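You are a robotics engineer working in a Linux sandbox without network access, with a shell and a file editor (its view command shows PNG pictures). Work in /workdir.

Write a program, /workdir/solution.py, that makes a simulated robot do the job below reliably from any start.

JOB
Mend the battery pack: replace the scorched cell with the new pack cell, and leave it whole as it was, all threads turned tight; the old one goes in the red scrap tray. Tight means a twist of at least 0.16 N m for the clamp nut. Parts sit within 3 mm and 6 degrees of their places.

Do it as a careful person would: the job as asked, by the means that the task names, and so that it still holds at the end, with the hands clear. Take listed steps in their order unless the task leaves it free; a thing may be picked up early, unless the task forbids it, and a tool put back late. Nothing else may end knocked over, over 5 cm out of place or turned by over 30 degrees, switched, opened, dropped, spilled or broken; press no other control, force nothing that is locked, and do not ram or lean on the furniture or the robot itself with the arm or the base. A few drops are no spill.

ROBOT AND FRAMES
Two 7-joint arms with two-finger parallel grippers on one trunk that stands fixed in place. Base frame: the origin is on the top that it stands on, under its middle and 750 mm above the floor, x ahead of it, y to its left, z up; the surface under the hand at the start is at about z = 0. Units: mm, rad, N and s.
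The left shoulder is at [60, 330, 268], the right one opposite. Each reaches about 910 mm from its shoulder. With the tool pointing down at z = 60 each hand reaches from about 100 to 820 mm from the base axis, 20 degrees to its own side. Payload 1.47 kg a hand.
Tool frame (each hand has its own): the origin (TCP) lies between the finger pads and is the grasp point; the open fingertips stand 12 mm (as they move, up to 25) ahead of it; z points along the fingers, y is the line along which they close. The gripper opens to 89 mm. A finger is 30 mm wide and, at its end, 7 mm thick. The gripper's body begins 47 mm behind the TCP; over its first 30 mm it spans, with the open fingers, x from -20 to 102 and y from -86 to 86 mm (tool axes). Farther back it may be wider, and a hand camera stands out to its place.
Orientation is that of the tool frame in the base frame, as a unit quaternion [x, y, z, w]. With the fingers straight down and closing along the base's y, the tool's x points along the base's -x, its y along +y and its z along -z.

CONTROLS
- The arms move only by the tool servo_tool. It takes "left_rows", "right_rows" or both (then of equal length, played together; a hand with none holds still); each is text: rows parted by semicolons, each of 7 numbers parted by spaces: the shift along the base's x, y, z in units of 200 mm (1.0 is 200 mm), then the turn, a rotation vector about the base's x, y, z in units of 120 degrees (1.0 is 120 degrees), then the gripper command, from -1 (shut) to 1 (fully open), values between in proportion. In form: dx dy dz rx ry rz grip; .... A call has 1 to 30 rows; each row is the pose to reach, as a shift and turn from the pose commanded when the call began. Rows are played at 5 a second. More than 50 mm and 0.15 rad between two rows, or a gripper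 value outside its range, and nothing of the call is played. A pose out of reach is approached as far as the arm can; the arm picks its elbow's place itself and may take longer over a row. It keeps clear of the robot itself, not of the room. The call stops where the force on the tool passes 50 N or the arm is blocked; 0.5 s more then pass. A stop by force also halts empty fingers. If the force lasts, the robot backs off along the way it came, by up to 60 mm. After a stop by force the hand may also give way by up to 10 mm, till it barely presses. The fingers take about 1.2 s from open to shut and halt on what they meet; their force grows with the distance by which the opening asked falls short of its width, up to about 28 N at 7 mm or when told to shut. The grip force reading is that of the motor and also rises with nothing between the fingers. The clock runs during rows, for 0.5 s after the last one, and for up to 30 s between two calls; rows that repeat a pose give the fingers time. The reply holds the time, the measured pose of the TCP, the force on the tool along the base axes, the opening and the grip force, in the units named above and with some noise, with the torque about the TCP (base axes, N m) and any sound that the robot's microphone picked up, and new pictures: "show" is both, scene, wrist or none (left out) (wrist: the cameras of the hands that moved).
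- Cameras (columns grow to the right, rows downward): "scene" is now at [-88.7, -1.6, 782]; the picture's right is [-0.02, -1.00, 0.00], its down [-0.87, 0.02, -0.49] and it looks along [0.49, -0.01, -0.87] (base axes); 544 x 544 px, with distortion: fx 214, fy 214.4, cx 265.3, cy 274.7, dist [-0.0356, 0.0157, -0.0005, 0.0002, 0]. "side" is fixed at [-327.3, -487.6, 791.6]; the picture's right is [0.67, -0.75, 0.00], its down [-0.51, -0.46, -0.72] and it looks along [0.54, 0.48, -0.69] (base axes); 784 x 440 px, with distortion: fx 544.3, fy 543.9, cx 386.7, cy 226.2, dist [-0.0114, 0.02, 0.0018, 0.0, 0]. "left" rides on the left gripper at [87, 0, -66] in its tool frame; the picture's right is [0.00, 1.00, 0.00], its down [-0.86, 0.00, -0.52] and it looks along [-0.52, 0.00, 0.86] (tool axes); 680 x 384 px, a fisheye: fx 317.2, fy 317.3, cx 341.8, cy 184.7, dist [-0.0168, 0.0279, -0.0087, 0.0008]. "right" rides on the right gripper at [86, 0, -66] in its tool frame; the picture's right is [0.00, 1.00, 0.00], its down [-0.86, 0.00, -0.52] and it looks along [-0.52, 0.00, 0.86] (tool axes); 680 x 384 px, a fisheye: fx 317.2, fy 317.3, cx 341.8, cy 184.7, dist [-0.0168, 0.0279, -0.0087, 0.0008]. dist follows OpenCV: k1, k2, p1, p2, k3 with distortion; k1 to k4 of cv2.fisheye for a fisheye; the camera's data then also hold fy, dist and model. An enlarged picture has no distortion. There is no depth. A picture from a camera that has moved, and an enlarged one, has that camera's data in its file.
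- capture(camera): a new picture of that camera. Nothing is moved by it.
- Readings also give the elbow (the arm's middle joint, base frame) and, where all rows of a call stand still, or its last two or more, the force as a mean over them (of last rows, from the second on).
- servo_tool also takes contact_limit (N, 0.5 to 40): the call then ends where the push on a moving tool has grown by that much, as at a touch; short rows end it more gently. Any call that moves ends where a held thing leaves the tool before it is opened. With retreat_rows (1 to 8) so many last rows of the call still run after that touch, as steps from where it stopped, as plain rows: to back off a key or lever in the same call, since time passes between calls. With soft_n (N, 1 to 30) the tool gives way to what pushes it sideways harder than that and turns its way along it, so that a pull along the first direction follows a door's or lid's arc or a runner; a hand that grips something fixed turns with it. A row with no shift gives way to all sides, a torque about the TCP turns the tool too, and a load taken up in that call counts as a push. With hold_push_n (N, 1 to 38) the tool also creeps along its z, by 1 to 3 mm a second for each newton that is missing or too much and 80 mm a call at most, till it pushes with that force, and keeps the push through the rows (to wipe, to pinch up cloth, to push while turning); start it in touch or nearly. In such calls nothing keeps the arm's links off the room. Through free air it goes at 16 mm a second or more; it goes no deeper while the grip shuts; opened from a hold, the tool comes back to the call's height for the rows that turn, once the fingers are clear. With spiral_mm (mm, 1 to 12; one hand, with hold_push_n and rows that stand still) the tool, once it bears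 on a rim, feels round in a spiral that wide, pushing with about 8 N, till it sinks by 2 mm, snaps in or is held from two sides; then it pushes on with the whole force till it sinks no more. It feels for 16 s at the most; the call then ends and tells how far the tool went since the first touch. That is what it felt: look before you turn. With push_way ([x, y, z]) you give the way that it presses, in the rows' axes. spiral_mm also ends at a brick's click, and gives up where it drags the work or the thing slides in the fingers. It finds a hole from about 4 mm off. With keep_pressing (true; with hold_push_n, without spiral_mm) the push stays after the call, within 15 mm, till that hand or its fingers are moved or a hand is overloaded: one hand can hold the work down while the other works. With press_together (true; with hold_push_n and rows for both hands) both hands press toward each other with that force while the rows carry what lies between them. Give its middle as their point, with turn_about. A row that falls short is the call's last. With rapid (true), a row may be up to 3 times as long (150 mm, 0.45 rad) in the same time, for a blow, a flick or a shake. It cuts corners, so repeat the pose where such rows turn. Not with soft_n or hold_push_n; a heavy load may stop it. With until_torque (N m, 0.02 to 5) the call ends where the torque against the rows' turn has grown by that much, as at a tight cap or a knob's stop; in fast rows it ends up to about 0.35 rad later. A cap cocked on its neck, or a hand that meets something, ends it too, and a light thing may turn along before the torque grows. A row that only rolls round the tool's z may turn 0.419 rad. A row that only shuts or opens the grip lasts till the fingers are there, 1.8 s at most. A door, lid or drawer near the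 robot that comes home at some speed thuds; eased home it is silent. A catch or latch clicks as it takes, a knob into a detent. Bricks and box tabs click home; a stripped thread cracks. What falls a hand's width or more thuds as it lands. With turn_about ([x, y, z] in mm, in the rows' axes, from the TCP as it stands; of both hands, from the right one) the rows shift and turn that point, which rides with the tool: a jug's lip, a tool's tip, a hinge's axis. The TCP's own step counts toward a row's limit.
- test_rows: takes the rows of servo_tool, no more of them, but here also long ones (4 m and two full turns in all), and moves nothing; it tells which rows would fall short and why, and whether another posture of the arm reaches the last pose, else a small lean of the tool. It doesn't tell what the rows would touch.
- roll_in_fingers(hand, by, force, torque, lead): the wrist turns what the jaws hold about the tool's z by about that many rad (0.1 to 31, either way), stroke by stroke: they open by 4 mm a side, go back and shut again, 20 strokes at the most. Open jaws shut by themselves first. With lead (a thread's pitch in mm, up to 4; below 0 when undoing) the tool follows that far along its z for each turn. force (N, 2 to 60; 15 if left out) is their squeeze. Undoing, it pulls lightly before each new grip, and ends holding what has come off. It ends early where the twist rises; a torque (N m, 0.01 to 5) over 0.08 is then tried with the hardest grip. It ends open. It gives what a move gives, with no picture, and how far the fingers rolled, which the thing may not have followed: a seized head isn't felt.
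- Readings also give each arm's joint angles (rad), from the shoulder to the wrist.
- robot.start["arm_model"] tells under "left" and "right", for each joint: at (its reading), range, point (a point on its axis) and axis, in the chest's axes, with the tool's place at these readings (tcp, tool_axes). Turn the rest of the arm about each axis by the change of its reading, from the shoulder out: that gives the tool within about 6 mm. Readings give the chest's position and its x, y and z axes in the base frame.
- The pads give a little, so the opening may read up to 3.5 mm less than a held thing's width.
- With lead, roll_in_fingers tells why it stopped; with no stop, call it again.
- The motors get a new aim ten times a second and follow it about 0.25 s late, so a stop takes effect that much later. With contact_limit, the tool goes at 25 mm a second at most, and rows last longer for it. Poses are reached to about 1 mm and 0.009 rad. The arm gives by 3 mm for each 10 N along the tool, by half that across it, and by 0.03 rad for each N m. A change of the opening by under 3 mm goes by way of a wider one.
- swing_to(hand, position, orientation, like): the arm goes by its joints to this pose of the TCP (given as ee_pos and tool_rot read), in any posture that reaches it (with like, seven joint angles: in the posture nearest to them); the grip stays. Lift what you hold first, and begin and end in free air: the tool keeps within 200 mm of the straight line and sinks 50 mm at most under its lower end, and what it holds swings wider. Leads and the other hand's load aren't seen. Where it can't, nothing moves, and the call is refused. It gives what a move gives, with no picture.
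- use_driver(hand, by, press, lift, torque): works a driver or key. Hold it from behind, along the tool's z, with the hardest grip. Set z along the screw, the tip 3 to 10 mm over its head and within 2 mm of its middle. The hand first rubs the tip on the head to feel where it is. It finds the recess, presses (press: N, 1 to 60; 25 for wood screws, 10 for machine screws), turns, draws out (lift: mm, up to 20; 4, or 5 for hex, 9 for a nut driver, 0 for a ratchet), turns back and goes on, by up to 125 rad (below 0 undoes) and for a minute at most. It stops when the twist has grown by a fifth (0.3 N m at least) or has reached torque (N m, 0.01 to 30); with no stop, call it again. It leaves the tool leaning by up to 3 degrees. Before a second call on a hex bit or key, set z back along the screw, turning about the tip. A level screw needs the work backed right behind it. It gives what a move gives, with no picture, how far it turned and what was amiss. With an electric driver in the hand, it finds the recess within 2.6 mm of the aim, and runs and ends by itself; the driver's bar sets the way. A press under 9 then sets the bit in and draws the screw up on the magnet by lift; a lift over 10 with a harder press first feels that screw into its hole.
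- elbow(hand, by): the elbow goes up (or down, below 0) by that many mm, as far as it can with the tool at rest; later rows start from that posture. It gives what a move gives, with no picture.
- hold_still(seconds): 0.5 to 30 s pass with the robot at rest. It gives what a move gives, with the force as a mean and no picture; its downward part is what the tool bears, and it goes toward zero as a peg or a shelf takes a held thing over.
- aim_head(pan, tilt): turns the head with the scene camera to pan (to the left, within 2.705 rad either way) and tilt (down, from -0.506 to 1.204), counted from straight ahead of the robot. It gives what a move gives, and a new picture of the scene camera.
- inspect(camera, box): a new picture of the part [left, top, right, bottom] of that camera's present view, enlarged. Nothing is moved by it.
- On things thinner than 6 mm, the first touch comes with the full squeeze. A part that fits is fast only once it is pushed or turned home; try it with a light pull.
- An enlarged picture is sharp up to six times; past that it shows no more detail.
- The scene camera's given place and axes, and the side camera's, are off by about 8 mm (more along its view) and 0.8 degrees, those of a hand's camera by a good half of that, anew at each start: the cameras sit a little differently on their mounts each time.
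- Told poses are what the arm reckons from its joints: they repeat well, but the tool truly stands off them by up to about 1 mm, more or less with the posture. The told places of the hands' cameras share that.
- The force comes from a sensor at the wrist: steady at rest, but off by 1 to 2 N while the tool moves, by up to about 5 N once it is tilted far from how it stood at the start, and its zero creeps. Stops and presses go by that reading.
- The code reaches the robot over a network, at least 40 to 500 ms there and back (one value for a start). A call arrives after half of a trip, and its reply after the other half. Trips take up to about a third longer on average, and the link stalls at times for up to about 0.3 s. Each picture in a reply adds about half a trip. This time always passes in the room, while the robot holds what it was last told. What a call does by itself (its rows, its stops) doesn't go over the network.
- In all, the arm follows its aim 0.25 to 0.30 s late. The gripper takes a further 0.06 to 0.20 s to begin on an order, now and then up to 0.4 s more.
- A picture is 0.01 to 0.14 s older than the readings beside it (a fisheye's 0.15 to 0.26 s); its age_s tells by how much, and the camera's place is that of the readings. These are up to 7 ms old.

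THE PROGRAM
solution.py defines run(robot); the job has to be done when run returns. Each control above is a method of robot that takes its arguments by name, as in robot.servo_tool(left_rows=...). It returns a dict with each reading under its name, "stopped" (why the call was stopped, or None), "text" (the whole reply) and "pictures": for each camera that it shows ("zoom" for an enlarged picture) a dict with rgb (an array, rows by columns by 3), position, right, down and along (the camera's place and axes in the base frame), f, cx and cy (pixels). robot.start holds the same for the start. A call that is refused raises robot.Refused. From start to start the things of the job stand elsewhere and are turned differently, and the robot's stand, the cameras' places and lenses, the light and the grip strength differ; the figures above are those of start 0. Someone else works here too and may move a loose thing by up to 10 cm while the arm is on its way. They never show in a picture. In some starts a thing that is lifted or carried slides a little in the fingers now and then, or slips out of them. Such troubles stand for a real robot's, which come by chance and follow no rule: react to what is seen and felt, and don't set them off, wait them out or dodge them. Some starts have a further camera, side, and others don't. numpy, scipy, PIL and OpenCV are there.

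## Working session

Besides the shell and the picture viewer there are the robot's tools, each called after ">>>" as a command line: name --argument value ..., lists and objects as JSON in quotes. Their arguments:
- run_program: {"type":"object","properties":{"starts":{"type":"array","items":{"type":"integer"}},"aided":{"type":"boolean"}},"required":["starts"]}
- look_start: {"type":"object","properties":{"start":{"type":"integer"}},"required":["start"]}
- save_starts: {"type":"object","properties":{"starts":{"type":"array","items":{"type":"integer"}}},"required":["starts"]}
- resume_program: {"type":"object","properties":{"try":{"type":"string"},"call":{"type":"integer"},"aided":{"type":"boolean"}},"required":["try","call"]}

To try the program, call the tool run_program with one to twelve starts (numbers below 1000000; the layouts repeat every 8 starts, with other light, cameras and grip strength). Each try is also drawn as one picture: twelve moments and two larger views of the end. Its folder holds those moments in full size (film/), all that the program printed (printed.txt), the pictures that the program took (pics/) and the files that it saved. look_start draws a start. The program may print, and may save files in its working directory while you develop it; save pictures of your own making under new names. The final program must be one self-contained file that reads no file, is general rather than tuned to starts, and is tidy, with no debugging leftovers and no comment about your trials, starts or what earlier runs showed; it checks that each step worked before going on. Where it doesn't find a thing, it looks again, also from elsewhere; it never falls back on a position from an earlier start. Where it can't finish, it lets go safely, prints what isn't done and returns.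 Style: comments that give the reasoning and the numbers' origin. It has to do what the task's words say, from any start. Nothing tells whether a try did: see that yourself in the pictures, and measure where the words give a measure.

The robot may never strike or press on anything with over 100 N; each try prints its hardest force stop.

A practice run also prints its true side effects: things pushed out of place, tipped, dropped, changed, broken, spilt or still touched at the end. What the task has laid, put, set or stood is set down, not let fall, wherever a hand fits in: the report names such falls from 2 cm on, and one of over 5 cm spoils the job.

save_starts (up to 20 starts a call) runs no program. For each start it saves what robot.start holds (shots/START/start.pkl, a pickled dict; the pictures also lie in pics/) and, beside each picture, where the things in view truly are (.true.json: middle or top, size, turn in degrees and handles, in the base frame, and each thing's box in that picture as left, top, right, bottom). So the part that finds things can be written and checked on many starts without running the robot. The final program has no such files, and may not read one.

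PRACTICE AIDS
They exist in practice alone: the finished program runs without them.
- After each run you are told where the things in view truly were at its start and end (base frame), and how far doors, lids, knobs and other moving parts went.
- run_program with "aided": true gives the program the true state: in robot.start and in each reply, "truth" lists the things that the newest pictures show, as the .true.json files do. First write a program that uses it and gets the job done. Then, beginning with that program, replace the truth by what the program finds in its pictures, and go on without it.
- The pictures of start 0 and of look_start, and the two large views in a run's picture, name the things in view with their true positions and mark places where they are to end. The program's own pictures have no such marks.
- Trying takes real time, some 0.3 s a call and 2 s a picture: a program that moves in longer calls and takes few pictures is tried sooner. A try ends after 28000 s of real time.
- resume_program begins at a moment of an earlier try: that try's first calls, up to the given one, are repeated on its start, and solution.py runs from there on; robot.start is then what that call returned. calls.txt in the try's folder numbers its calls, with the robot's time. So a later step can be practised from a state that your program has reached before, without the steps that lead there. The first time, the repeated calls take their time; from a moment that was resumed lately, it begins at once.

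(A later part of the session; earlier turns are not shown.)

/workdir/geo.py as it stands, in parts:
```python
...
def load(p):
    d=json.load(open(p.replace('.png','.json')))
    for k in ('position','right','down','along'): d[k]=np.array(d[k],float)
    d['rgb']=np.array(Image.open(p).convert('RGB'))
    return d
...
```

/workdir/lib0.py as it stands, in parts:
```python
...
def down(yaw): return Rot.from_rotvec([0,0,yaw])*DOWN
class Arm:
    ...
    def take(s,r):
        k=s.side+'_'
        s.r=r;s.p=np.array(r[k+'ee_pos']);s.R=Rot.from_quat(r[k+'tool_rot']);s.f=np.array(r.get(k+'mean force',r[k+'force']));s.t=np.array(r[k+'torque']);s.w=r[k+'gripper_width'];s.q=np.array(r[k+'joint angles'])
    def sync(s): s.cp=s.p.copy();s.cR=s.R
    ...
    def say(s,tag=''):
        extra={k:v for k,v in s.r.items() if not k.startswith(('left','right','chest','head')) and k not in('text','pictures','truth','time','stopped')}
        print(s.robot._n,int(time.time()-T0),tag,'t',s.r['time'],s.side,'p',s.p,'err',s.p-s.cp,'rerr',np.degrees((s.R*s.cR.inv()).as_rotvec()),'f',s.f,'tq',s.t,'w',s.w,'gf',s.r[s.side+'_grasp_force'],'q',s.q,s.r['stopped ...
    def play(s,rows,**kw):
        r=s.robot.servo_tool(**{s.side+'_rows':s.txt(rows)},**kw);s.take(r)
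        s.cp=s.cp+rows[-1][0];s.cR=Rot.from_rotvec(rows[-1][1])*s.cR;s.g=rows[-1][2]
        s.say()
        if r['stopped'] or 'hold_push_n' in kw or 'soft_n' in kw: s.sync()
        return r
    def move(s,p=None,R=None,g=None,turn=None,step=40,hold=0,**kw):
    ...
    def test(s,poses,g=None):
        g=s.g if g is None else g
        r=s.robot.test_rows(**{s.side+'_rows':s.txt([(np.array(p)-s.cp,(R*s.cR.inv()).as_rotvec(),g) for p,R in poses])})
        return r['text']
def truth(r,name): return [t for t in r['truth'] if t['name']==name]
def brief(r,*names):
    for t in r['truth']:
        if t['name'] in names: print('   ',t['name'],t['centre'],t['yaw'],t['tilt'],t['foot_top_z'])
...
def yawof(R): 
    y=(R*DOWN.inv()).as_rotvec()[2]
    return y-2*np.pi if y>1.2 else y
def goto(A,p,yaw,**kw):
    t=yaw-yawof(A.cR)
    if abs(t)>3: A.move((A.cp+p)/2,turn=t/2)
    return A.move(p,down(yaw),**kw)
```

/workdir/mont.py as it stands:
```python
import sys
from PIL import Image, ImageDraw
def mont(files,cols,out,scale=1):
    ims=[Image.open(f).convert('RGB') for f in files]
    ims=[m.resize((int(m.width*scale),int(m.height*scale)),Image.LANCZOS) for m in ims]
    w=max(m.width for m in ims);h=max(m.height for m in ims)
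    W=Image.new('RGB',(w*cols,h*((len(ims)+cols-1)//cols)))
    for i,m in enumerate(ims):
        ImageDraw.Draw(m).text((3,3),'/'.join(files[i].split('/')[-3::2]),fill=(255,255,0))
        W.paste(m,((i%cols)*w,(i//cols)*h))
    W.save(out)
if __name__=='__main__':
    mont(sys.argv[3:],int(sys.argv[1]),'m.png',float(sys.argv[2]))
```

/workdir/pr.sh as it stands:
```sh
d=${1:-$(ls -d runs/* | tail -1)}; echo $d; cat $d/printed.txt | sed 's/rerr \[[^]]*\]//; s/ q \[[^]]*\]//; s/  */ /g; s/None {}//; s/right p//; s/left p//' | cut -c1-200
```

```bash
cd /workdir; sh pr.sh;  python3 mont.py 2 1 runs/006_start0/pics/{104,108,109,110,116,119}*.png runs/007*/pics/006*.png
```

```text
runs/007_start1
2 1 t 2.4  [ 380. -330.6 399.9] err [ 0. -0.6 -0.1] f [-0.4 0.5 -0.2] tq [-0.08 -0.05 0. ] w 88.8 gf 0.1 
3 3 t 4.8  [ 259.9 -560.5 399.8] err [-0.1 -0.5 -0.2] f [-0.1 0.1 -0.2] tq [-0.03 -0.01 0.01] w 88.8 gf 0.0 
4 3 t 5.8  [399.8 229.6 360.1] err [-0.2 -0.4 0.1] f [ 0. -0.2 -0.1] tq [ 0.02 0.01 -0.01] w 88.8 gf 0.1 
5 5 t 8.8  [200. 100.2 349.5] err [ 0. 0.2 -0.5] f [-0.1 0. 0.2] tq [-0.01 -0.01 -0.01] w 88.8 gf 0.2 
6 8 t 10.4  [129.9 30. 200.4] err [-0.1 0. 0.4] f [ 0. -0.5 0.3] tq [ 0.05 -0.01 0. ] w 88.8 gf 0.0 
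yaw 90
 220 ............BOO
 180 ..........OOOOO
 140 B.........OOOOO
 100 J...BB.OOOOOOOO
 60 J..BBBBOOOOOOOO
 20 J.BBBBBOOOOOOOO
 -20 B.BBBBBOOOOOOOO
 -60 B.BBBBBOOOOOOOO
yaw 0
 220 ..........OOOOO
 180 ..........OOOOO
 140 B........OOOOOO
 100 J...BB..OOOOOOO
 60 B..BBBB.OOOOOOO
 20 B.BBBBBBOOOOOOO
 -20 B.BBBBBBOOOOOOO
 -60 B.BBBBBBOOOOOOO
yaw 180
 220 ..............O
 180 ...........OOOO
 140 B.........OOOOO
 100 JB......OOOOOOO
 60 BB.BBBB.OOOOOOO
 20 BBBBBBBBOOOOOOO
 -20 B.BBBBBBOOOOOOO
 -60 B.BBBBBBOOOOOOO
tray
183 -311 ['O', 'B', 'O', 'O', 'B']
189 -347 ['O', 'B', 'O', '.', 'B']
200 -357 ['O', 'O', '.', '.', '.']
225 -331 ['O', '.', '.', '.', '.']
223 -371 ['O', '.', '.', '.', '.']
170 -330 ['O', 'O', 'O', 'O', 'O']
230 -390 ['O', 'S', 'S', 'S', 'S']
cell: rows tilt; cols yaw -30..270
170 326
 -45 JJBBBBB.BBB
 -30 BJJBBBB.BBB
 -15 JBBBBBB.BBB
 0 BBBBBBBBBBB
 15 BBBBBBJBJBB
 30 BBBBBBJJJBB
 45 B.BBBBJJBBB
201 337
 -45 BJJBB.....B
 -30 BJJBB.....B
 -15 JBBJB.....B
 0 BBBJBJJJJJB
 15 .B..BBJJJJB
 30 ....BBJJJBB
 45 ....BBJJJBB
221 313
 -45 BJJB.......
 -30 JJJB.......
 -15 JBJJ.......
 0 BB.........
 15 .....JJJJJ.
 30 .....JJJJB.
 45 .....JJJJB.



 
```

View /workdir/m.png

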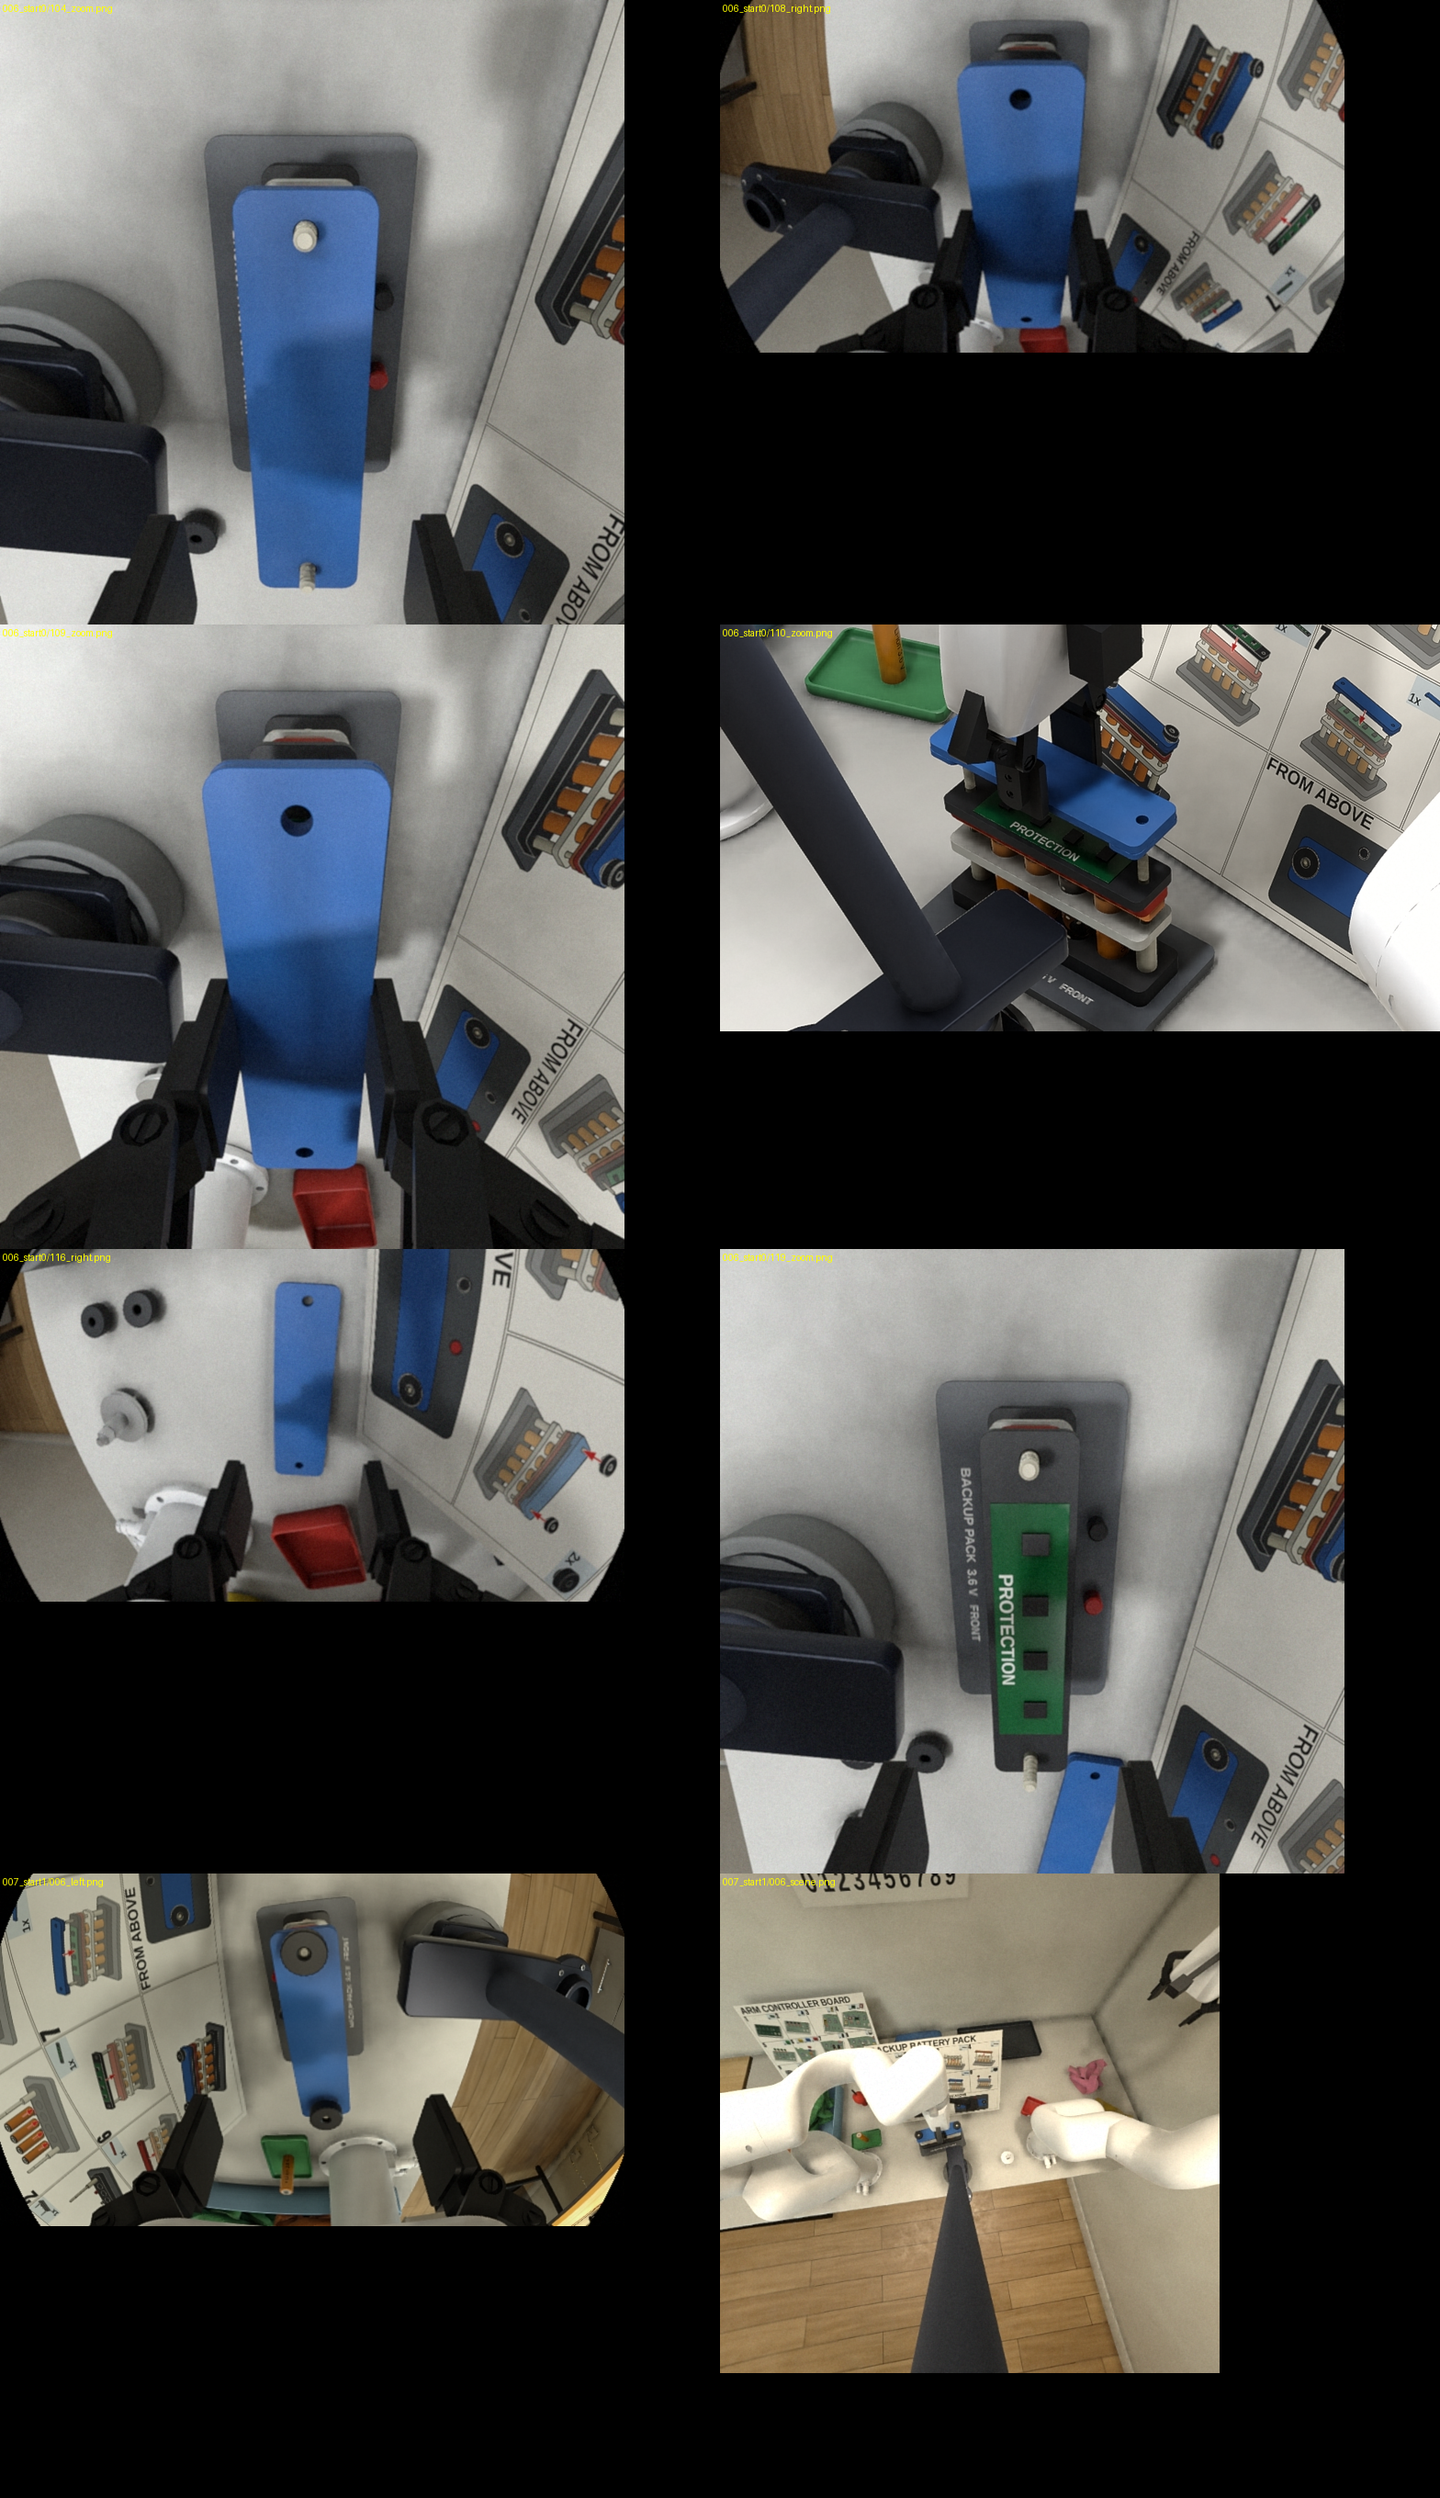

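```bash
cd /workdir; grep -o "q \[[^]]*\]" runs/007_start1/printed.txt; cat > kin.py <<'E'
import pickle, numpy as np
from scipy.spatial.transform import Rotation as Rot
M=pickle.load(open('shots/0/start.pkl','rb'))['arm_model']
def fk(side,q):
    m=M[side];R=np.eye(3);t=np.array([0,0,267.9]);pts=[]
    for a,p,d in zip(m['axis'],m['point'],np.array(q)-m['at']):
        p=np.array(p);pts.append(R@p+t)
        r=Rot.from_rotvec(np.array(a)/np.linalg.norm(a)*d).as_matrix()
        t=t+R@(p-r@p);R=R@r
    return R@m['tcp']+t,R@np.array(m['tool_axes']).T,np.array(pts)
E
python3 -c "
from kin import *
np.set_printoptions(precision=2,suppress=True)
for q in ([2.2,-0.2,-2.6,1.6,0,1.5,0],[0,0,0,1.57,0,1.57,0],[2.0,-0.3,-2.3,1.7,-0.2,1.2,-2]):
    p,R,pts=fk('right',q);print(p,R[:,2],R[:,0],pts[3])
"
python3 -c "
from PIL import Image
Image.open('runs/007_start1/film.png').save('m.png');print(Image.open('m.png').size)"
```

```text
q [-0.08 -0.05  0.  ]
q [ 0.48 -0.54 -0.33  2.01 -0.16  1.64 -2.96]
q [-0.03 -0.01  0.01]
q [ 0.02 -0.69 -0.53  2.03 -0.33  1.72 -2.4 ]
q [ 0.02  0.01 -0.01]
q [ 1.09 -0.53 -0.59  2.06 -0.29  1.54 -2.56]
q [-0.01 -0.01 -0.01]
q [ 0.79 -0.71  0.15  2.29  0.1   1.56 -0.66]
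q [ 0.05 -0.01  0.  ]
q [ 0.88 -0.58  0.42  2.61  0.26  1.1  -0.45]
[ 514.05 -530.37  300.3 ] [-0.08  0.14 -0.99] [ 0.92 -0.38 -0.13] [ 142.1  -396.88  546.09]
[ 531.38 -329.95  392.02] [ 0.  0. -1.] [1. 0. 0.] [ 112.52 -330.02  560.89]
[ 565.81 -540.14  257.  ] [ 0.05  0.02 -1.  ] [-0.17  0.99  0.01] [ 145.55 -422.92  537.44]
(1280, 1000)
```

View /workdir/m.png

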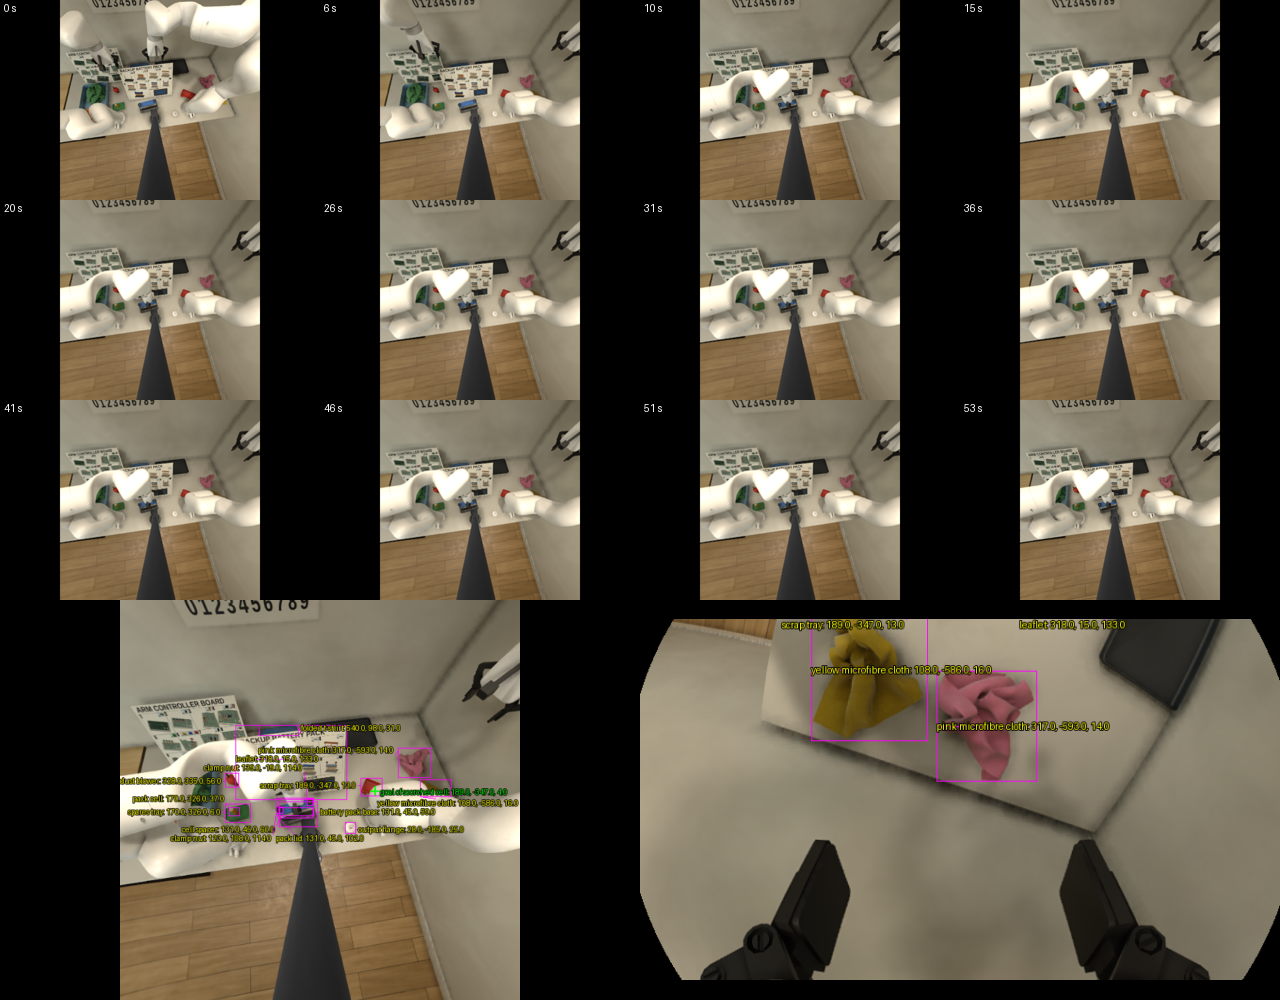

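```bash
cd /workdir; python3 -c "
from kin import *
from scipy.optimize import least_squares
np.set_printoptions(precision=2,suppress=True)
for T in ([420,-420,380],[400,-500,400],[480,-420,350]):
  q=np.array([0.3,-0.5,-0.4,2,-.2,1.6,-2])
  for j1 in (0.3,0.8,1.2,1.6,2.0,2.4):
    def f(q):
        p,R,_=fk('right',q);return np.r_[p-T,100*(R[:,2]-[0,0,-1]),100*(q[0]-j1),100*(R[:,0]-[0,1,0])]
    q=least_squares(f,q).x;print(T,q,fk('right',q)[2][3])
"
cat > e.py <<'E'
def code(t):
    if 'every row' in t: return '.'
    for k,c in (('body','B'),('other arm','O'),('joint','J'),('stretched','S')):
        if k in t: return c
    print(t); return '?'
def run(robot):
    R=Arm(robot,'right');L=Arm(robot,'left')
    R.move([400,-330,400]);R.move([420,-420,380],turn=-1.57)
    L.move([400,230,360]);L.move([200,100,350],turn=1.57);L.move([130,30,200],show='both')
    for like in ([1.6,-0.95,-1.2,1.95,-0.9,1.4,-0.8],[2.1,-0.95,-1.7,1.95,-0.9,1.4,-0.8]):
      r=robot.swing_to(hand='right',position=[480,-420,350],orientation=down(-1.57).as_quat().tolist(),like=like);R.take(r);R.sync();R.say()
      robot.capture(camera='scene')
      for yaw in (90,180):
        print('yaw',yaw)
        for x in range(180,19,-40):
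            print('%4d'%x,''.join(code(L.test([([150,y,170],down(rad(yaw))),([x,y,170],down(rad(yaw))),([x,y,26],down(rad(yaw)))],50)) for y in range(-80,-250,-40)))
      print('tray')
      for x,y in [(183,-311),(189,-347),(200,-357),(170,-330)]:
        print(x,y,[code(L.test([([170,-150,180],down(rad(yaw))),([x+20,-200,120],down(rad(yaw))),([x+20,y,120],down(rad(yaw))),([x,y,83],down(rad(yaw)))],28)) for yaw in (90,135,180)])
    print('\n'*3+' '*2000)
E
cat lib0.py e.py > solution.py
```

```text
[420, -420, 380] [ 0.3  -0.39 -0.42  1.95 -0.16  1.55 -1.66] [   2.83 -370.21  557.24]
[420, -420, 380] [ 0.8  -0.54 -0.75  1.93 -0.36  1.61 -1.46] [   4.52 -438.51  539.47]
[420, -420, 380] [ 1.2  -0.8  -0.89  1.9  -0.6   1.77 -1.21] [  30.59 -518.11  496.71]
[420, -420, 380] [ 1.6  -1.17 -0.82  1.85 -0.89  2.09 -0.92] [ 105.99 -584.7   414.92]
[420, -420, 380] [ 2.   -1.49 -0.58  1.79 -1.13  2.49 -0.66] [ 206.46 -580.39  334.66]
[420, -420, 380] [ 2.4  -1.66 -0.26  1.74 -1.32  2.87 -0.45] [ 287.74 -520.21  291.45]
[400, -500, 400] [ 0.3  -0.38 -0.58  1.85 -0.21  1.61 -1.83] [   3.2  -377.95  556.13]
[400, -500, 400] [ 0.8  -0.59 -0.86  1.83 -0.44  1.71 -1.6 ] [  -4.48 -453.62  530.88]
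[400, -500, 400] [ 1.2  -0.91 -0.9   1.79 -0.72  1.92 -1.33] [  21.83 -541.88  473.45]
[400, -500, 400] [ 1.6  -1.28 -0.73  1.73 -1.02  2.29 -1.04] [ 102.85 -598.17  389.76]
[400, -500, 400] [ 2.   -1.53 -0.43  1.67 -1.26  2.69 -0.82] [ 200.8  -585.23  328.19]
[400, -500, 400] [ 2.4  -1.62 -0.07  1.63 -1.5   3.07 -0.67] [ 280.33 -526.7   304.86]
[480, -420, 350] [ 0.3  -0.19 -0.46  1.87 -0.08  1.44 -1.71] [  59.44 -354.47  564.55]
[480, -420, 350] [ 0.8  -0.28 -0.87  1.86 -0.21  1.46 -1.6 ] [  55.9  -391.9   559.02]
[480, -420, 350] [ 1.2  -0.5  -1.1   1.85 -0.44  1.54 -1.4 ] [  60.18 -458.63  536.33]
[480, -420, 350] [ 1.6  -1.   -1.05  1.79 -0.86  1.87 -1.06] [ 112.3  -560.22  449.19]
[480, -420, 350] [ 2.   -1.46 -0.74  1.73 -1.25  2.35 -0.8 ] [ 211.83 -576.26  337.95]
[480, -420, 350] [ 2.4  -1.71 -0.36  1.71 -1.6   2.79 -0.72] [ 291.46 -516.96  276.58]
```

```bash
cd /workdir; python3 - <<'E'
s=open('e.py').read()
s=s.replace("for like in ([1.6,-0.95,-1.2,1.95,-0.9,1.4,-0.8],[2.1,-0.95,-1.7,1.95,-0.9,1.4,-0.8]):","for like in (-35,-70):")
s=s.replace("r=robot.swing_to(hand='right',position=[480,-420,350],orientation=down(-1.57).as_quat().tolist(),like=like)","r=robot.elbow(hand='right',by=like)")
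open('e.py','w').write(s)
E
cat lib0.py e.py > solution.py; sed -i 's/ q \\\[\[^\]\]\*\\\]\/\/;/ZZZ\/\/;/' pr.sh; cat pr.sh
```

```text
d=${1:-$(ls -d runs/* | tail -1)}; echo $d; cat $d/printed.txt | sed 's/rerr \[[^]]*\]//; s/ZZZ//; s/  */ /g; s/None {}//; s/right p//; s/left p//' | cut -c1-200
```

>>> run_program --starts '[1]' --aided true

```text
start 1: the program ran to its end; ended at 22 s after 133 calls; force stops 0; side effects: none; picture: runs/008_start1/film.png
truly, at the start (base frame, mm): battery pack base middle [131.0, 45.0, 59.0], turned -83.0 degrees; pack cell middle [126.0, 83.0, 42.0], turned -83.0 degrees; pack cell middle [129.0, 58.0, 42.0], turned -83.0 degrees; pack cell middle [170.0, 326.0, 37.0], turned -86.0 degrees; pack cell middle [136.0, 6.0, 42.0], turned -83.0 degrees; cell spacer middle [131.0, 45.0, 60.0], turned -83.0 degrees; copper bus bar middle [131.0, 45.0, 78.0], turned -83.0 degrees; pressure pad middle [131.0, 45.0, 85.0], turned -83.0 degrees; protection board middle [131.0, 45.0, 94.0], turned -83.0 degrees; pack lid middle [131.0, 45.0, 102.0], turned -83.0 degrees; clamp nut middle [123.0, 108.0, 114.0], turned -83.0 degrees; clamp nut middle [139.0, -19.0, 114.0], turned -83.0 degrees; scorched cell middle [132.0, 32.0, 42.0], turned -83.0 degrees; red scrap tray top [189.0, -347.0, 4.0], turned -124.0 degrees; leaflet middle [318.0, 15.0, 133.0], turned -90.0 degrees; dust blower middle [328.0, 335.0, 56.0], turned -85.0 degrees
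truly, at the end (base frame, mm): battery pack base middle [131.0, 45.0, 59.0], turned -83.0 degrees; pack cell middle [170.0, 326.0, 37.0], turned -86.0 degrees; cell spacer middle [131.0, 45.0, 60.0], turned -83.0 degrees; protection board middle [131.0, 45.0, 94.0], turned -83.0 degrees; pack lid middle [131.0, 45.0, 102.0], turned -83.0 degrees; clamp nut middle [123.0, 108.0, 114.0], turned -83.0 degrees; clamp nut middle [139.0, -19.0, 114.0], turned -83.0 degrees; red scrap tray top [189.0, -347.0, 4.0], turned -124.0 degrees; leaflet middle [318.0, 15.0, 133.0], turned -90.0 degrees; output flange middle [28.0, -185.0, 25.0], turned -102.0 degrees; spares tray middle [170.0, 326.0, 6.0], turned -86.0 degrees; dust blower middle [328.0, 335.0, 56.0], turned -85.0 degrees; pink microfibre cloth middle [317.0, -593.0, 14.0], its own corners [[324.0, -518.0, 1.0], [383.0, -539.0, 4.0], [377.0, -699.0, 1.0], [287.0, -634.0, 14.0]], 29% lying open; scrap tray middle [189.0, -347.0, 13.0], turned -124.0 degrees; cloth tray middle [543.0, -255.0, 11.0], turned -90.0 degrees; folded t-shirt middle [540.0, 98.0, 31.0], turned 1.0 degrees
', 'B']
189 -347 ['O', '.', '.']
200 -357 ['B', '.', '.']
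170 -330 ['O', 'O', 'O']
71 26  t 18.2 right p [ 420.3 -419.6  379.8] err [0. 0. 0.] rerr [0. 0. 0.] f [0.1 0.2 0.2] tq [-0.04  0.01  0.  ] w 88.8 gf 0.0 q [ 1.42 -1.   -0.88  1.88 -0.76  1.92 -1.05] None {}
yaw 90
 180 .....
 140 ...OO
 100 ..OOO
  60 ..OOO
  20 ..OOO
yaw 180
 180 .....
 140 ....B
 100 ...OO
  60 B..OO
  20 B..OO
tray
183 -311 ['O', 'B', 'B']
189 -347 ['O', '.', '.']
200 -357 ['B', '.', '.']
170 -330 ['O', 'B', 'O']
```

```bash
cd /workdir; sh pr.sh | head -24;  python3 mont.py 2 1 $(ls runs/008*/pics/*scene.png | tail -2)
```

```text
runs/008_start1
2 1 t 2.4  [ 399.6 -330.2 400. ] err [-0.4 -0.2 0. ] f [-0.3 0.4 -0.2] tq [-0.05 -0.03 0. ] w 88.8 gf 0.1 q [ 0.47 -0.47 -0.34 1.96 -0.15 1.62 -2.98] 
3 3 t 5.4  [ 420.2 -420.1 379.6] err [ 0.2 -0.1 -0.4] f [-0.1 0.4 0.1] tq [-0.06 -0.01 0.02] w 88.8 gf 0.0 q [ 0.12 -0.37 -0.29 1.96 -0.1 1.54 -1.72] 
4 3 t 6.4  [399.7 229.6 360.5] err [-0.3 -0.4 0.5] f [ 0. -0.1 -0.2] tq [ 0. 0.01 -0.01] w 88.8 gf 0.1 q [ 1.09 -0.53 -0.59 2.05 -0.29 1.54 -2.56] 
5 5 t 9.5  [200.1 100.3 350.2] err [0.1 0.3 0.2] f [0.2 0.2 0. ] tq [-0.03 0.02 0. ] w 88.8 gf 0.2 q [ 0.79 -0.72 0.15 2.29 0.09 1.56 -0.67] 
6 8 t 11.1  [129.4 30.1 200.1] err [-0.6 0.1 0.1] f [-0.1 0.2 -0.3] tq [-0.03 -0.01 0. ] w 88.8 gf 0.0 q [ 0.88 -0.58 0.43 2.61 0.25 1.1 -0.45] 
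7 9 t 12.8  [ 420.2 -419.9 379.9] err [0. 0. 0.] f [-0.2 0.3 0.1] tq [-0.06 -0.02 0.01] w 88.8 gf 0.1 q [ 0.96 -0.62 -0.82 1.93 -0.45 1.66 -1.38] 
yaw 90
 180 ....O
 140 ...OO
 100 ..OOO
 60 ..OOO
 20 ..OOO
yaw 180
 180 .....
 140 ....B
 100 ...OO
 60 B..OO
 20 B.OOO
tray
183 -311 ['O', 'B', 'B']
189 -347 ['O', '.', '.']
200 -357 ['B', '.', '.']
170 -330 ['O', 'O', 'O']
```

View /workdir/m.png

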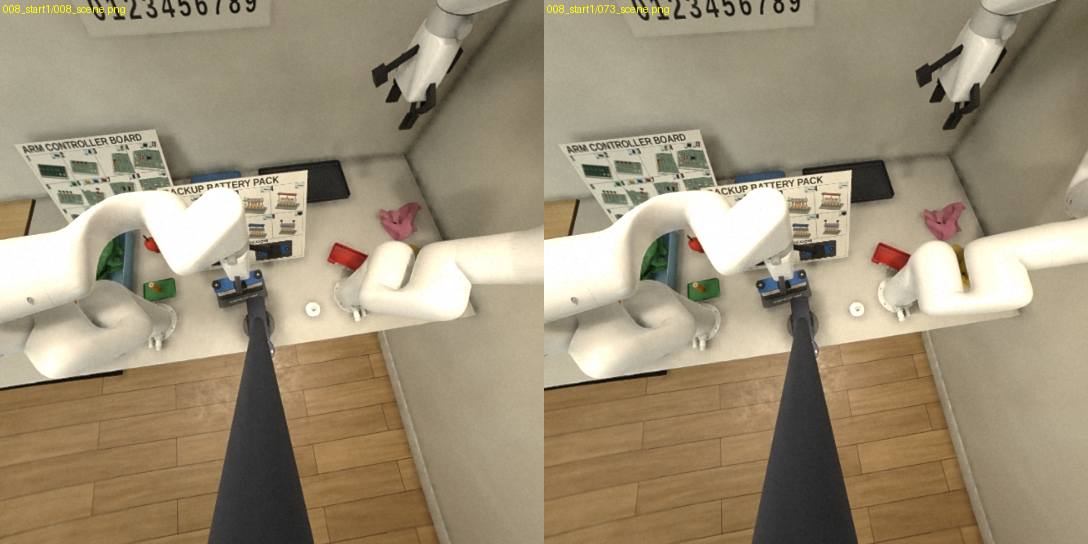

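```bash
cd /workdir; python3 - <<'E'
s=open('lib0.py').read()
s=s.replace("if r['stopped'] or 'hold_push_n' in kw","if np.linalg.norm(s.p-s.cp)>3 and not r['stopped'] and 'hold_push_n' not in kw: print('SHORT',r['text'][-200:]); raise SystemExit\n        if r['stopped'] and abs(rows[-1][0][2])>3*np.linalg.norm(rows[-1][0][:2]): s.cp[2]=s.p[2]\n        elif r['stopped'] or 'hold_push_n' in kw")
s=s.replace("return y-2*np.pi if y>1.2 else y","return y+2*np.pi if y<-1.2 else y")
s=s.replace("s.r['stopped'],extra","(s.r['stopped'] or '')[:80],extra or ''")
open('lib0.py','w').write(s)
E
cat >> lib0.py <<'E'
def pix(A,P):
    c=A.robot.start['pictures'][A.side];k=A.side+'_'
    R0=Rot.from_quat(A.robot.start[k+'tool_rot']);p0=np.array(A.robot.start[k+'ee_pos'])
    Q=R0.apply(A.R.inv().apply(np.array(P,float).reshape(-1,3)-A.p))+p0-c['position']
    Q=np.stack([Q@c['right'],Q@c['down'],Q@c['along']],1)
    return cv2.fisheye.projectPoints(Q.reshape(-1,1,3),np.zeros(3),np.zeros(3),np.array([[c['f'],0,c['cx']],[0,c['fy'],c['cy']],[0,0,1]]),np.array(c['dist'],float))[0].reshape(-1,2)
def zoom(A,P,half=32):
    u,v=pix(A,P)[0];u=int(np.clip(u,half,680-half));v=int(np.clip(v,half,384-half))
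    r=A.robot.inspect(camera=A.side,box=[u-half,v-half,u+half,v+half]);print('   zoom',u,v,r['text']);return r
E
cat > e.py <<'E'
def run(robot):
    R=Arm(robot,'right');L=Arm(robot,'left')
    R.move([400,-330,400]);R.move([420,-420,380],turn=-1.57);robot.elbow(hand='right',by=-100)
    L.move([400,330,400],turn=1.57)
    robot.aim_head(pan=0,tilt=1.2)
    for b in ([140,220,260,340],[200,220,320,340],[270,220,390,340]): robot.inspect(camera='scene',box=b)
    base=truth(robot.start,'battery pack base')[0];C=np.array(base['centre'][:2]+[0]);Y=rad(base['yaw']+180);U=np.array([np.cos(Y),np.sin(Y),0])
    L.move([230,130,350],g=36)
    for yaw,z in ((Y,280),(Y+rad(90),280),(Y+rad(180),280)):
        X=down(yaw).apply([1,0,0])
        goto(L,C+Z*z-X*(20 if abs(X@U)>.5 else 30),yaw,hold=2,show='wrist')
        for s in (1,-1): zoom(L,C+s*64*U+118*Z)
    for s,yaw in ((1,Y+rad(180)),(-1,Y)):
        X=down(yaw).apply([1,0,0])
        goto(L,C+s*64*U+Z*160-X*70,yaw,hold=2,show='wrist');zoom(L,C+s*64*U+118*Z,45)
    for d in ([.5,0,0],[.5,0,0],[0,.5,0],[0,-.5,0],[0,0,.5],[0,0,-.5]): L.move(L.cp+d,hold=1)
    L.move(turn=.005,hold=1);L.move(turn=-.005,hold=1)
    for g in (18,34):
        L.move(C+Z*136-U*25,g=g);L.move(C+Z*126-U*25,step=.5,contact_limit=2);L.move(hold=2);L.move(C+Z*160-U*25)
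    S=rad(270)
    for s,spot in ((1,[20,-95,0]),(-1,[-25,-115,0])):
        N=C+s*64*U
        goto(L,N+Z*165,rad(-20),g=36);L.move(N+Z*134,step=10)
        for k in range(9):
            if k: L.play([(0*Z,0*Z,34)]+[(Z*0,-Z*S*i/12,34) for i in range(1,13)])
            r=L.play([(0*Z,0*Z,0)]+[(Z*0.75*i/12,Z*S*i/12,0) for i in range(1,13)])
        r=L.move(L.cp+Z*30.0,step=4,contact_limit=3,show='wrist');brief(r,'clamp nut','battery pack base')
        zoom(L,L.p-Z*12,70)
        goto(L,np.array([130,spot[1]-10,170]),rad(180));L.move(spot+Z*170);L.move(spot+Z*40);r=L.move(spot+Z*20,contact_limit=3,step=2)
        L.move(g=40);L.move(spot+Z*170,show='wrist');L.move([130,spot[1]-10,170])
    print('\n'*3+' '*2000)
E
cat lib0.py e.py > solution.py
```

```text
(no output)
```

>>> run_program --starts '[3]' --aided true

```text
start 3: the program ran to its end; ended at 227 s after 96 calls; force stops 0; side effects: none; picture: runs/009_start3/film.png
truly, at the start (base frame, mm): battery pack base middle [108.0, -10.0, 59.0], turned -89.0 degrees; pack cell middle [107.0, 29.0, 42.0], turned -89.0 degrees; pack cell middle [108.0, 3.0, 42.0], turned -89.0 degrees; pack cell middle [201.0, 337.0, 37.0], turned -112.0 degrees; pack cell middle [109.0, -49.0, 42.0], turned -89.0 degrees; cell spacer middle [108.0, -10.0, 60.0], turned -89.0 degrees; copper bus bar middle [108.0, -10.0, 78.0], turned -89.0 degrees; pressure pad middle [108.0, -10.0, 85.0], turned -89.0 degrees; protection board middle [108.0, -10.0, 94.0], turned -89.0 degrees; pack lid middle [108.0, -10.0, 102.0], turned -89.0 degrees; clamp nut middle [106.0, 54.0, 114.0], turned -89.0 degrees; clamp nut middle [110.0, -74.0, 114.0], turned -89.0 degrees; scorched cell middle [108.0, -23.0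, 42.0], turned -89.0 degrees; red scrap tray top [204.0, -347.0, 4.0], turned -64.0 degrees; folded t-shirt middle [540.0, 98.0, 31.0], turned 1.0 degrees; leaflet middle [301.0, -9.0, 133.0], turned -89.0 degrees
truly, at the end (base frame, mm): battery pack base middle [109.0, -10.0, 59.0], turned -89.0 degrees; pack cell middle [108.0, 29.0, 43.0], turned -89.0 degrees; pack cell middle [108.0, 3.0, 43.0], turned -89.0 degrees; pack cell middle [201.0, 337.0, 37.0], turned -112.0 degrees; pack cell middle [109.0, -48.0, 43.0], turned -89.0 degrees; cell spacer middle [109.0, -9.0, 60.0], turned -89.0 degrees; copper bus bar middle [108.0, -9.0, 78.0], turned -89.0 degrees; pressure pad middle [108.0, -9.0, 85.0], turned -89.0 degrees; protection board middle [108.0, -9.0, 95.0], turned -89.0 degrees; pack lid middle [108.0, -9.0, 102.0], turned -89.0 degrees; clamp nut middle [20.0, -96.0, 8.0], turned 106.0 degrees; clamp nut middle [-25.0, -115.0, 8.0], turned 113.0 degrees; scorched cell middle [109.0, -23.0, 43.0], turned -89.0 degrees; red scrap tray top [204.0, -347.0, 4.0], turned -64.0 degrees; output flange middle [28.0, -185.0, 25.0], turned -102.0 degrees; leaflet middle [301.0, -9.0, 133.0], turned -89.0 degrees
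0.11] f [ 0.08 -0.1  -0.12] tq [0.03 0.01 0.  ] w 39.6 gf 0.0 q [ 0.87  0.48  0.87  2.27 -0.63  0.64  2.21]  
96 287  t 225.2 left p [ -24.3 -114.8  169.9] err [ 0.7  0.2 -0.1] rerr [-0.11  0.   -0.11] f [0.1 0.5 0.1] tq [-0.07  0.01  0.01] w 39.6 gf 0.1 q [ 0.5   0.04  1.27  2.2  -0.05  0.93  1.79]  
97 288  t 226.7 left p [ 131.  -125.4  170.1] err [ 1.  -0.4  0.1] rerr [ 0.11  0.23 -0.11] f [ 0.1 -0.4  0.1] tq [0.06 0.01 0.  ] w 39.6 gf 0.1 q [ 0.34  0.08  1.09  2.17 -0.09  0.94  1.48]
```

```bash
cd /workdir; d=$(ls -d runs/* | tail -1); sed -n '5,36p' $d/printed.txt | sed 's/  */ /g; s/tq .*//' | cut -c1-170; sh pr.sh | tail -14; tail -1 $d/calls.txt;  python3 mont.py 4 0.6 $(ls $d/pics/*zoom.png)
```

```text
11 14 t 15.6 left p [107.6 9.9 279.8] err [-0.05 -0.1 -0.2 ] rerr [ 0. -0.16 0.13] f [-0.37 -0.51 -0.12] 
 zoom 341 176 8.00 times; it has an f, cx and cy of its own
 zoom 341 32 8.00 times; it has an f, cx and cy of its own
14 19 t 19.8 left p [ 77.8 -10.3 279.7] err [-0.2 0.22 -0.3 ] rerr [ 0.23 0.12 -0.2 ] f [ 0.2 0.11 -0.29] 
 zoom 256 90 8.00 times; it has an f, cx and cy of its own
 zoom 427 90 8.00 times; it has an f, cx and cy of its own
17 25 t 23.9 left p [107.8 -30.3 280.1] err [-0.55 -0.3 0.1 ] rerr [ 0.08 0.08 -0.19] f [-0.12 -0.29 -0.06] 
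 zoom 341 32 8.00 times; it has an f, cx and cy of its own
 zoom 342 176 8.00 times; it has an f, cx and cy of its own
20 30 t 26.4 left p [108.5 -15.8 159.9] err [ 0.4 0.2 -0.1] rerr [ 0.08 0.08 -0.19] f [-0.01 -0.09 -0.55] 
 zoom 338 60 6.25 times; it has an f, cx and cy of its own
22 33 t 29.9 left p [108.1 -10. 159.5] err [ 0.1 0. -0.5] rerr [0.23 0. 0.03] f [ 0. -0.2 -0.2] 
23 36 t 33.4 left p [107.8 -3.8 159.7] err [-0.1 0.2 -0.3] rerr [-0.08 -0.08 -0.03] f [ 0.05 -0.03 -0.4 ] 
 zoom 339 58 6.22 times; it has an f, cx and cy of its own
25 38 t 34.8 left p [108.8 -3.8 159.5] err [ 0.4 0.2 -0.5] rerr [-0.08 -0.08 0.13] f [ 0.3 0. -0.2] 
26 38 t 35.9 left p [108.8 -3.8 159.6] err [-0.1 0.2 -0.4] rerr [-0.08 -0.08 0.13] f [ 0.5 -0.1 0. ] 
27 39 t 37.0 left p [108.8 -3.8 159.6] err [-0.1 -0.3 -0.4] rerr [-0.08 -0.08 0.13] f [ 0.3 0. -0.1] 
28 40 t 38.1 left p [108.8 -3.8 159.5] err [-0.1 0.2 -0.5] rerr [-0.08 -0.08 0.13] f [0.5 0. 0. ] 
29 40 t 39.2 left p [108.8 -3.9 160.9] err [-0.1 0.1 0.4] rerr [-0.08 -0.08 0.13] f [ 0.2 0.2 -0.4] 
30 41 t 40.3 left p [108.6 -3.6 159.4] err [-0.3 0.4 -0.6] rerr [-0.08 -0.08 0.13] f [ 0. 0.1 -0.2] 
31 41 t 41.4 left p [108.7 -3.7 159.5] err [-0.2 0.3 -0.5] rerr [-0.08 -0.08 -0.15] f [ 0.1 -0.1 -0.1] 
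32 42 t 42.5 left p [108.7 -3.7 159.5] err [-0.2 0.3 -0.5] rerr [-0.08 -0.08 0.13] f [ 0. 0.1 -0.1] 
33 43 t 43.9 left p [108.1 -35.1 136. ] err [-0.34 -0.1 0. ] rerr [-0.16 -0. 0.13] f [ 0. 0. -0.3] 
34 46 t 46.6 left p [108.3 -35. 132.1] err [-0.14 -0. 6.1 ] rerr [-0. -0. 0.13] f [-0.2 0. 0.3] 
35 52 t 47.9 left p [108.3 -35.1 132.1] err [-0.14 -0.1 0. ] rerr [-0.08 -0.08 0.13] f [-0.09 0.05 -0.02] 
36 54 t 48.8 left p [107.9 -34.4 159.8] err [-0.54 0.6 -0.2 ] rerr [-0.08 -0.08 -0.03] f [ 0. -0.1 -0.1] 
37 55 t 50.2 left p [108.2 -34.8 136. ] err [-0.24 0.2 0. ] rerr [-0.08 -0.08 0.13] f [-0.1 0. 0.3] 
38 59 t 53.4 left p [108.3 -34.9 131.5] err [-0.14 0.1 5.5 ] rerr [-0.08 -0.08 0.13] f [ 0.3 -0.2 0.4] 
39 63 t 54.7 left p [108.3 -35. 131.5] err [-0.14 -0. 0. ] rerr [-0.08 -0.08 0.13] f [ 0.26 -0.18 0.27] 
40 65 t 55.6 left p [108.1 -34.4 159.8] err [-0.34 0.6 -0.2 ] rerr [-0.24 -0.08 -0.03] f [-0.4 -0.3 -0.3] 
41 67 t 59.1 left p [107.1 54.7 164.8] err [ 0.22 0.71 -0.2 ] rerr [ 0.07 -0.25 -0.15] f [-0.1 -0.1 -0.3] 
42 68 t 60.6 left p [106.8 54.3 134. ] err [-0.08 0.31 0. ] rerr [ 0.21 -0.15 -0.04] f [-0.2 -0.3 0.2] 
 clamp nut [20.0, -96.0, 8.0] 106.0 0 [0.0, 15.0]
 clamp nut [110.0, -74.0, 151.0] -177.0 0 [144.0, 159.0]
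 zoom 340 276 4.26 times; it has an f, cx and cy of its own
91 280 t 216.9  [ 130.2 -125.5 170.5] err [ 0.2 -0.5 0.5] f [ 0. -0.1 -0.2] tq [0.01 0. 0. ] w 25.6 gf 28.5 q [ 0.29 0.09 1.14 2.17 -0.1 0.94 1.49] 
92 281 t 218.5  [ -24.8 -114.9 170.4] err [0.2 0.1 0.4] f [-0.1 -0.1 -0.1] tq [ 0.02 -0.01 0. ] w 25.6 gf 28.0 q [ 0.48 0.05 1.28 2.2 -0.05 0.93 1.8 ] 
93 283 t 220.0  [ -25.7 -115.2 40.3] err [-0.7 -0.2 0.3] f [-0.3 0.1 0.3] tq [-0.01 -0.05 -0.01] w 25.6 gf 27.9 q [ 0.84 0.45 0.91 2.28 -0.59 0.67 2.18] 
94 285 t 222.3  [ -24.3 -115. 27.9] err [0.7 0. 7.9] f [ 0.4 -0.2 0.5] tq [0.01 0.03 0.01] w 25.6 gf 27.7 q [ 0.87 0.48 0.87 2.28 -0.63 0.64 2.21] stopped in row 9 (left hand): the force on the tool c
95 285 t 223.7  [ -24.4 -115. 27.8] err [ 0.6 0. -0.1] f [ 0.08 -0.1 -0.12] tq [0.03 0.01 0. ] w 39.6 gf 0.0 q [ 0.87 0.48 0.87 2.27 -0.63 0.64 2.21] 
96 287 t 225.2  [ -24.3 -114.8 169.9] err [ 0.7 0.2 -0.1] f [0.1 0.5 0.1] tq [-0.07 0.01 0.01] w 39.6 gf 0.1 q [ 0.5 0.04 1.27 2.2 -0.05 0.93 1.79] 
97 288 t 226.7  [ 131. -125.4 170.1] err [ 1. -0.4 0.1] f [ 0.1 -0.4 0.1] tq [0.06 0.01 0. ] w 39.6 gf 0.1 q [ 0.34 0.08 1.09 2.17 -0.09 0.94 1.48] 



 
96 226.7 s servo_tool
```

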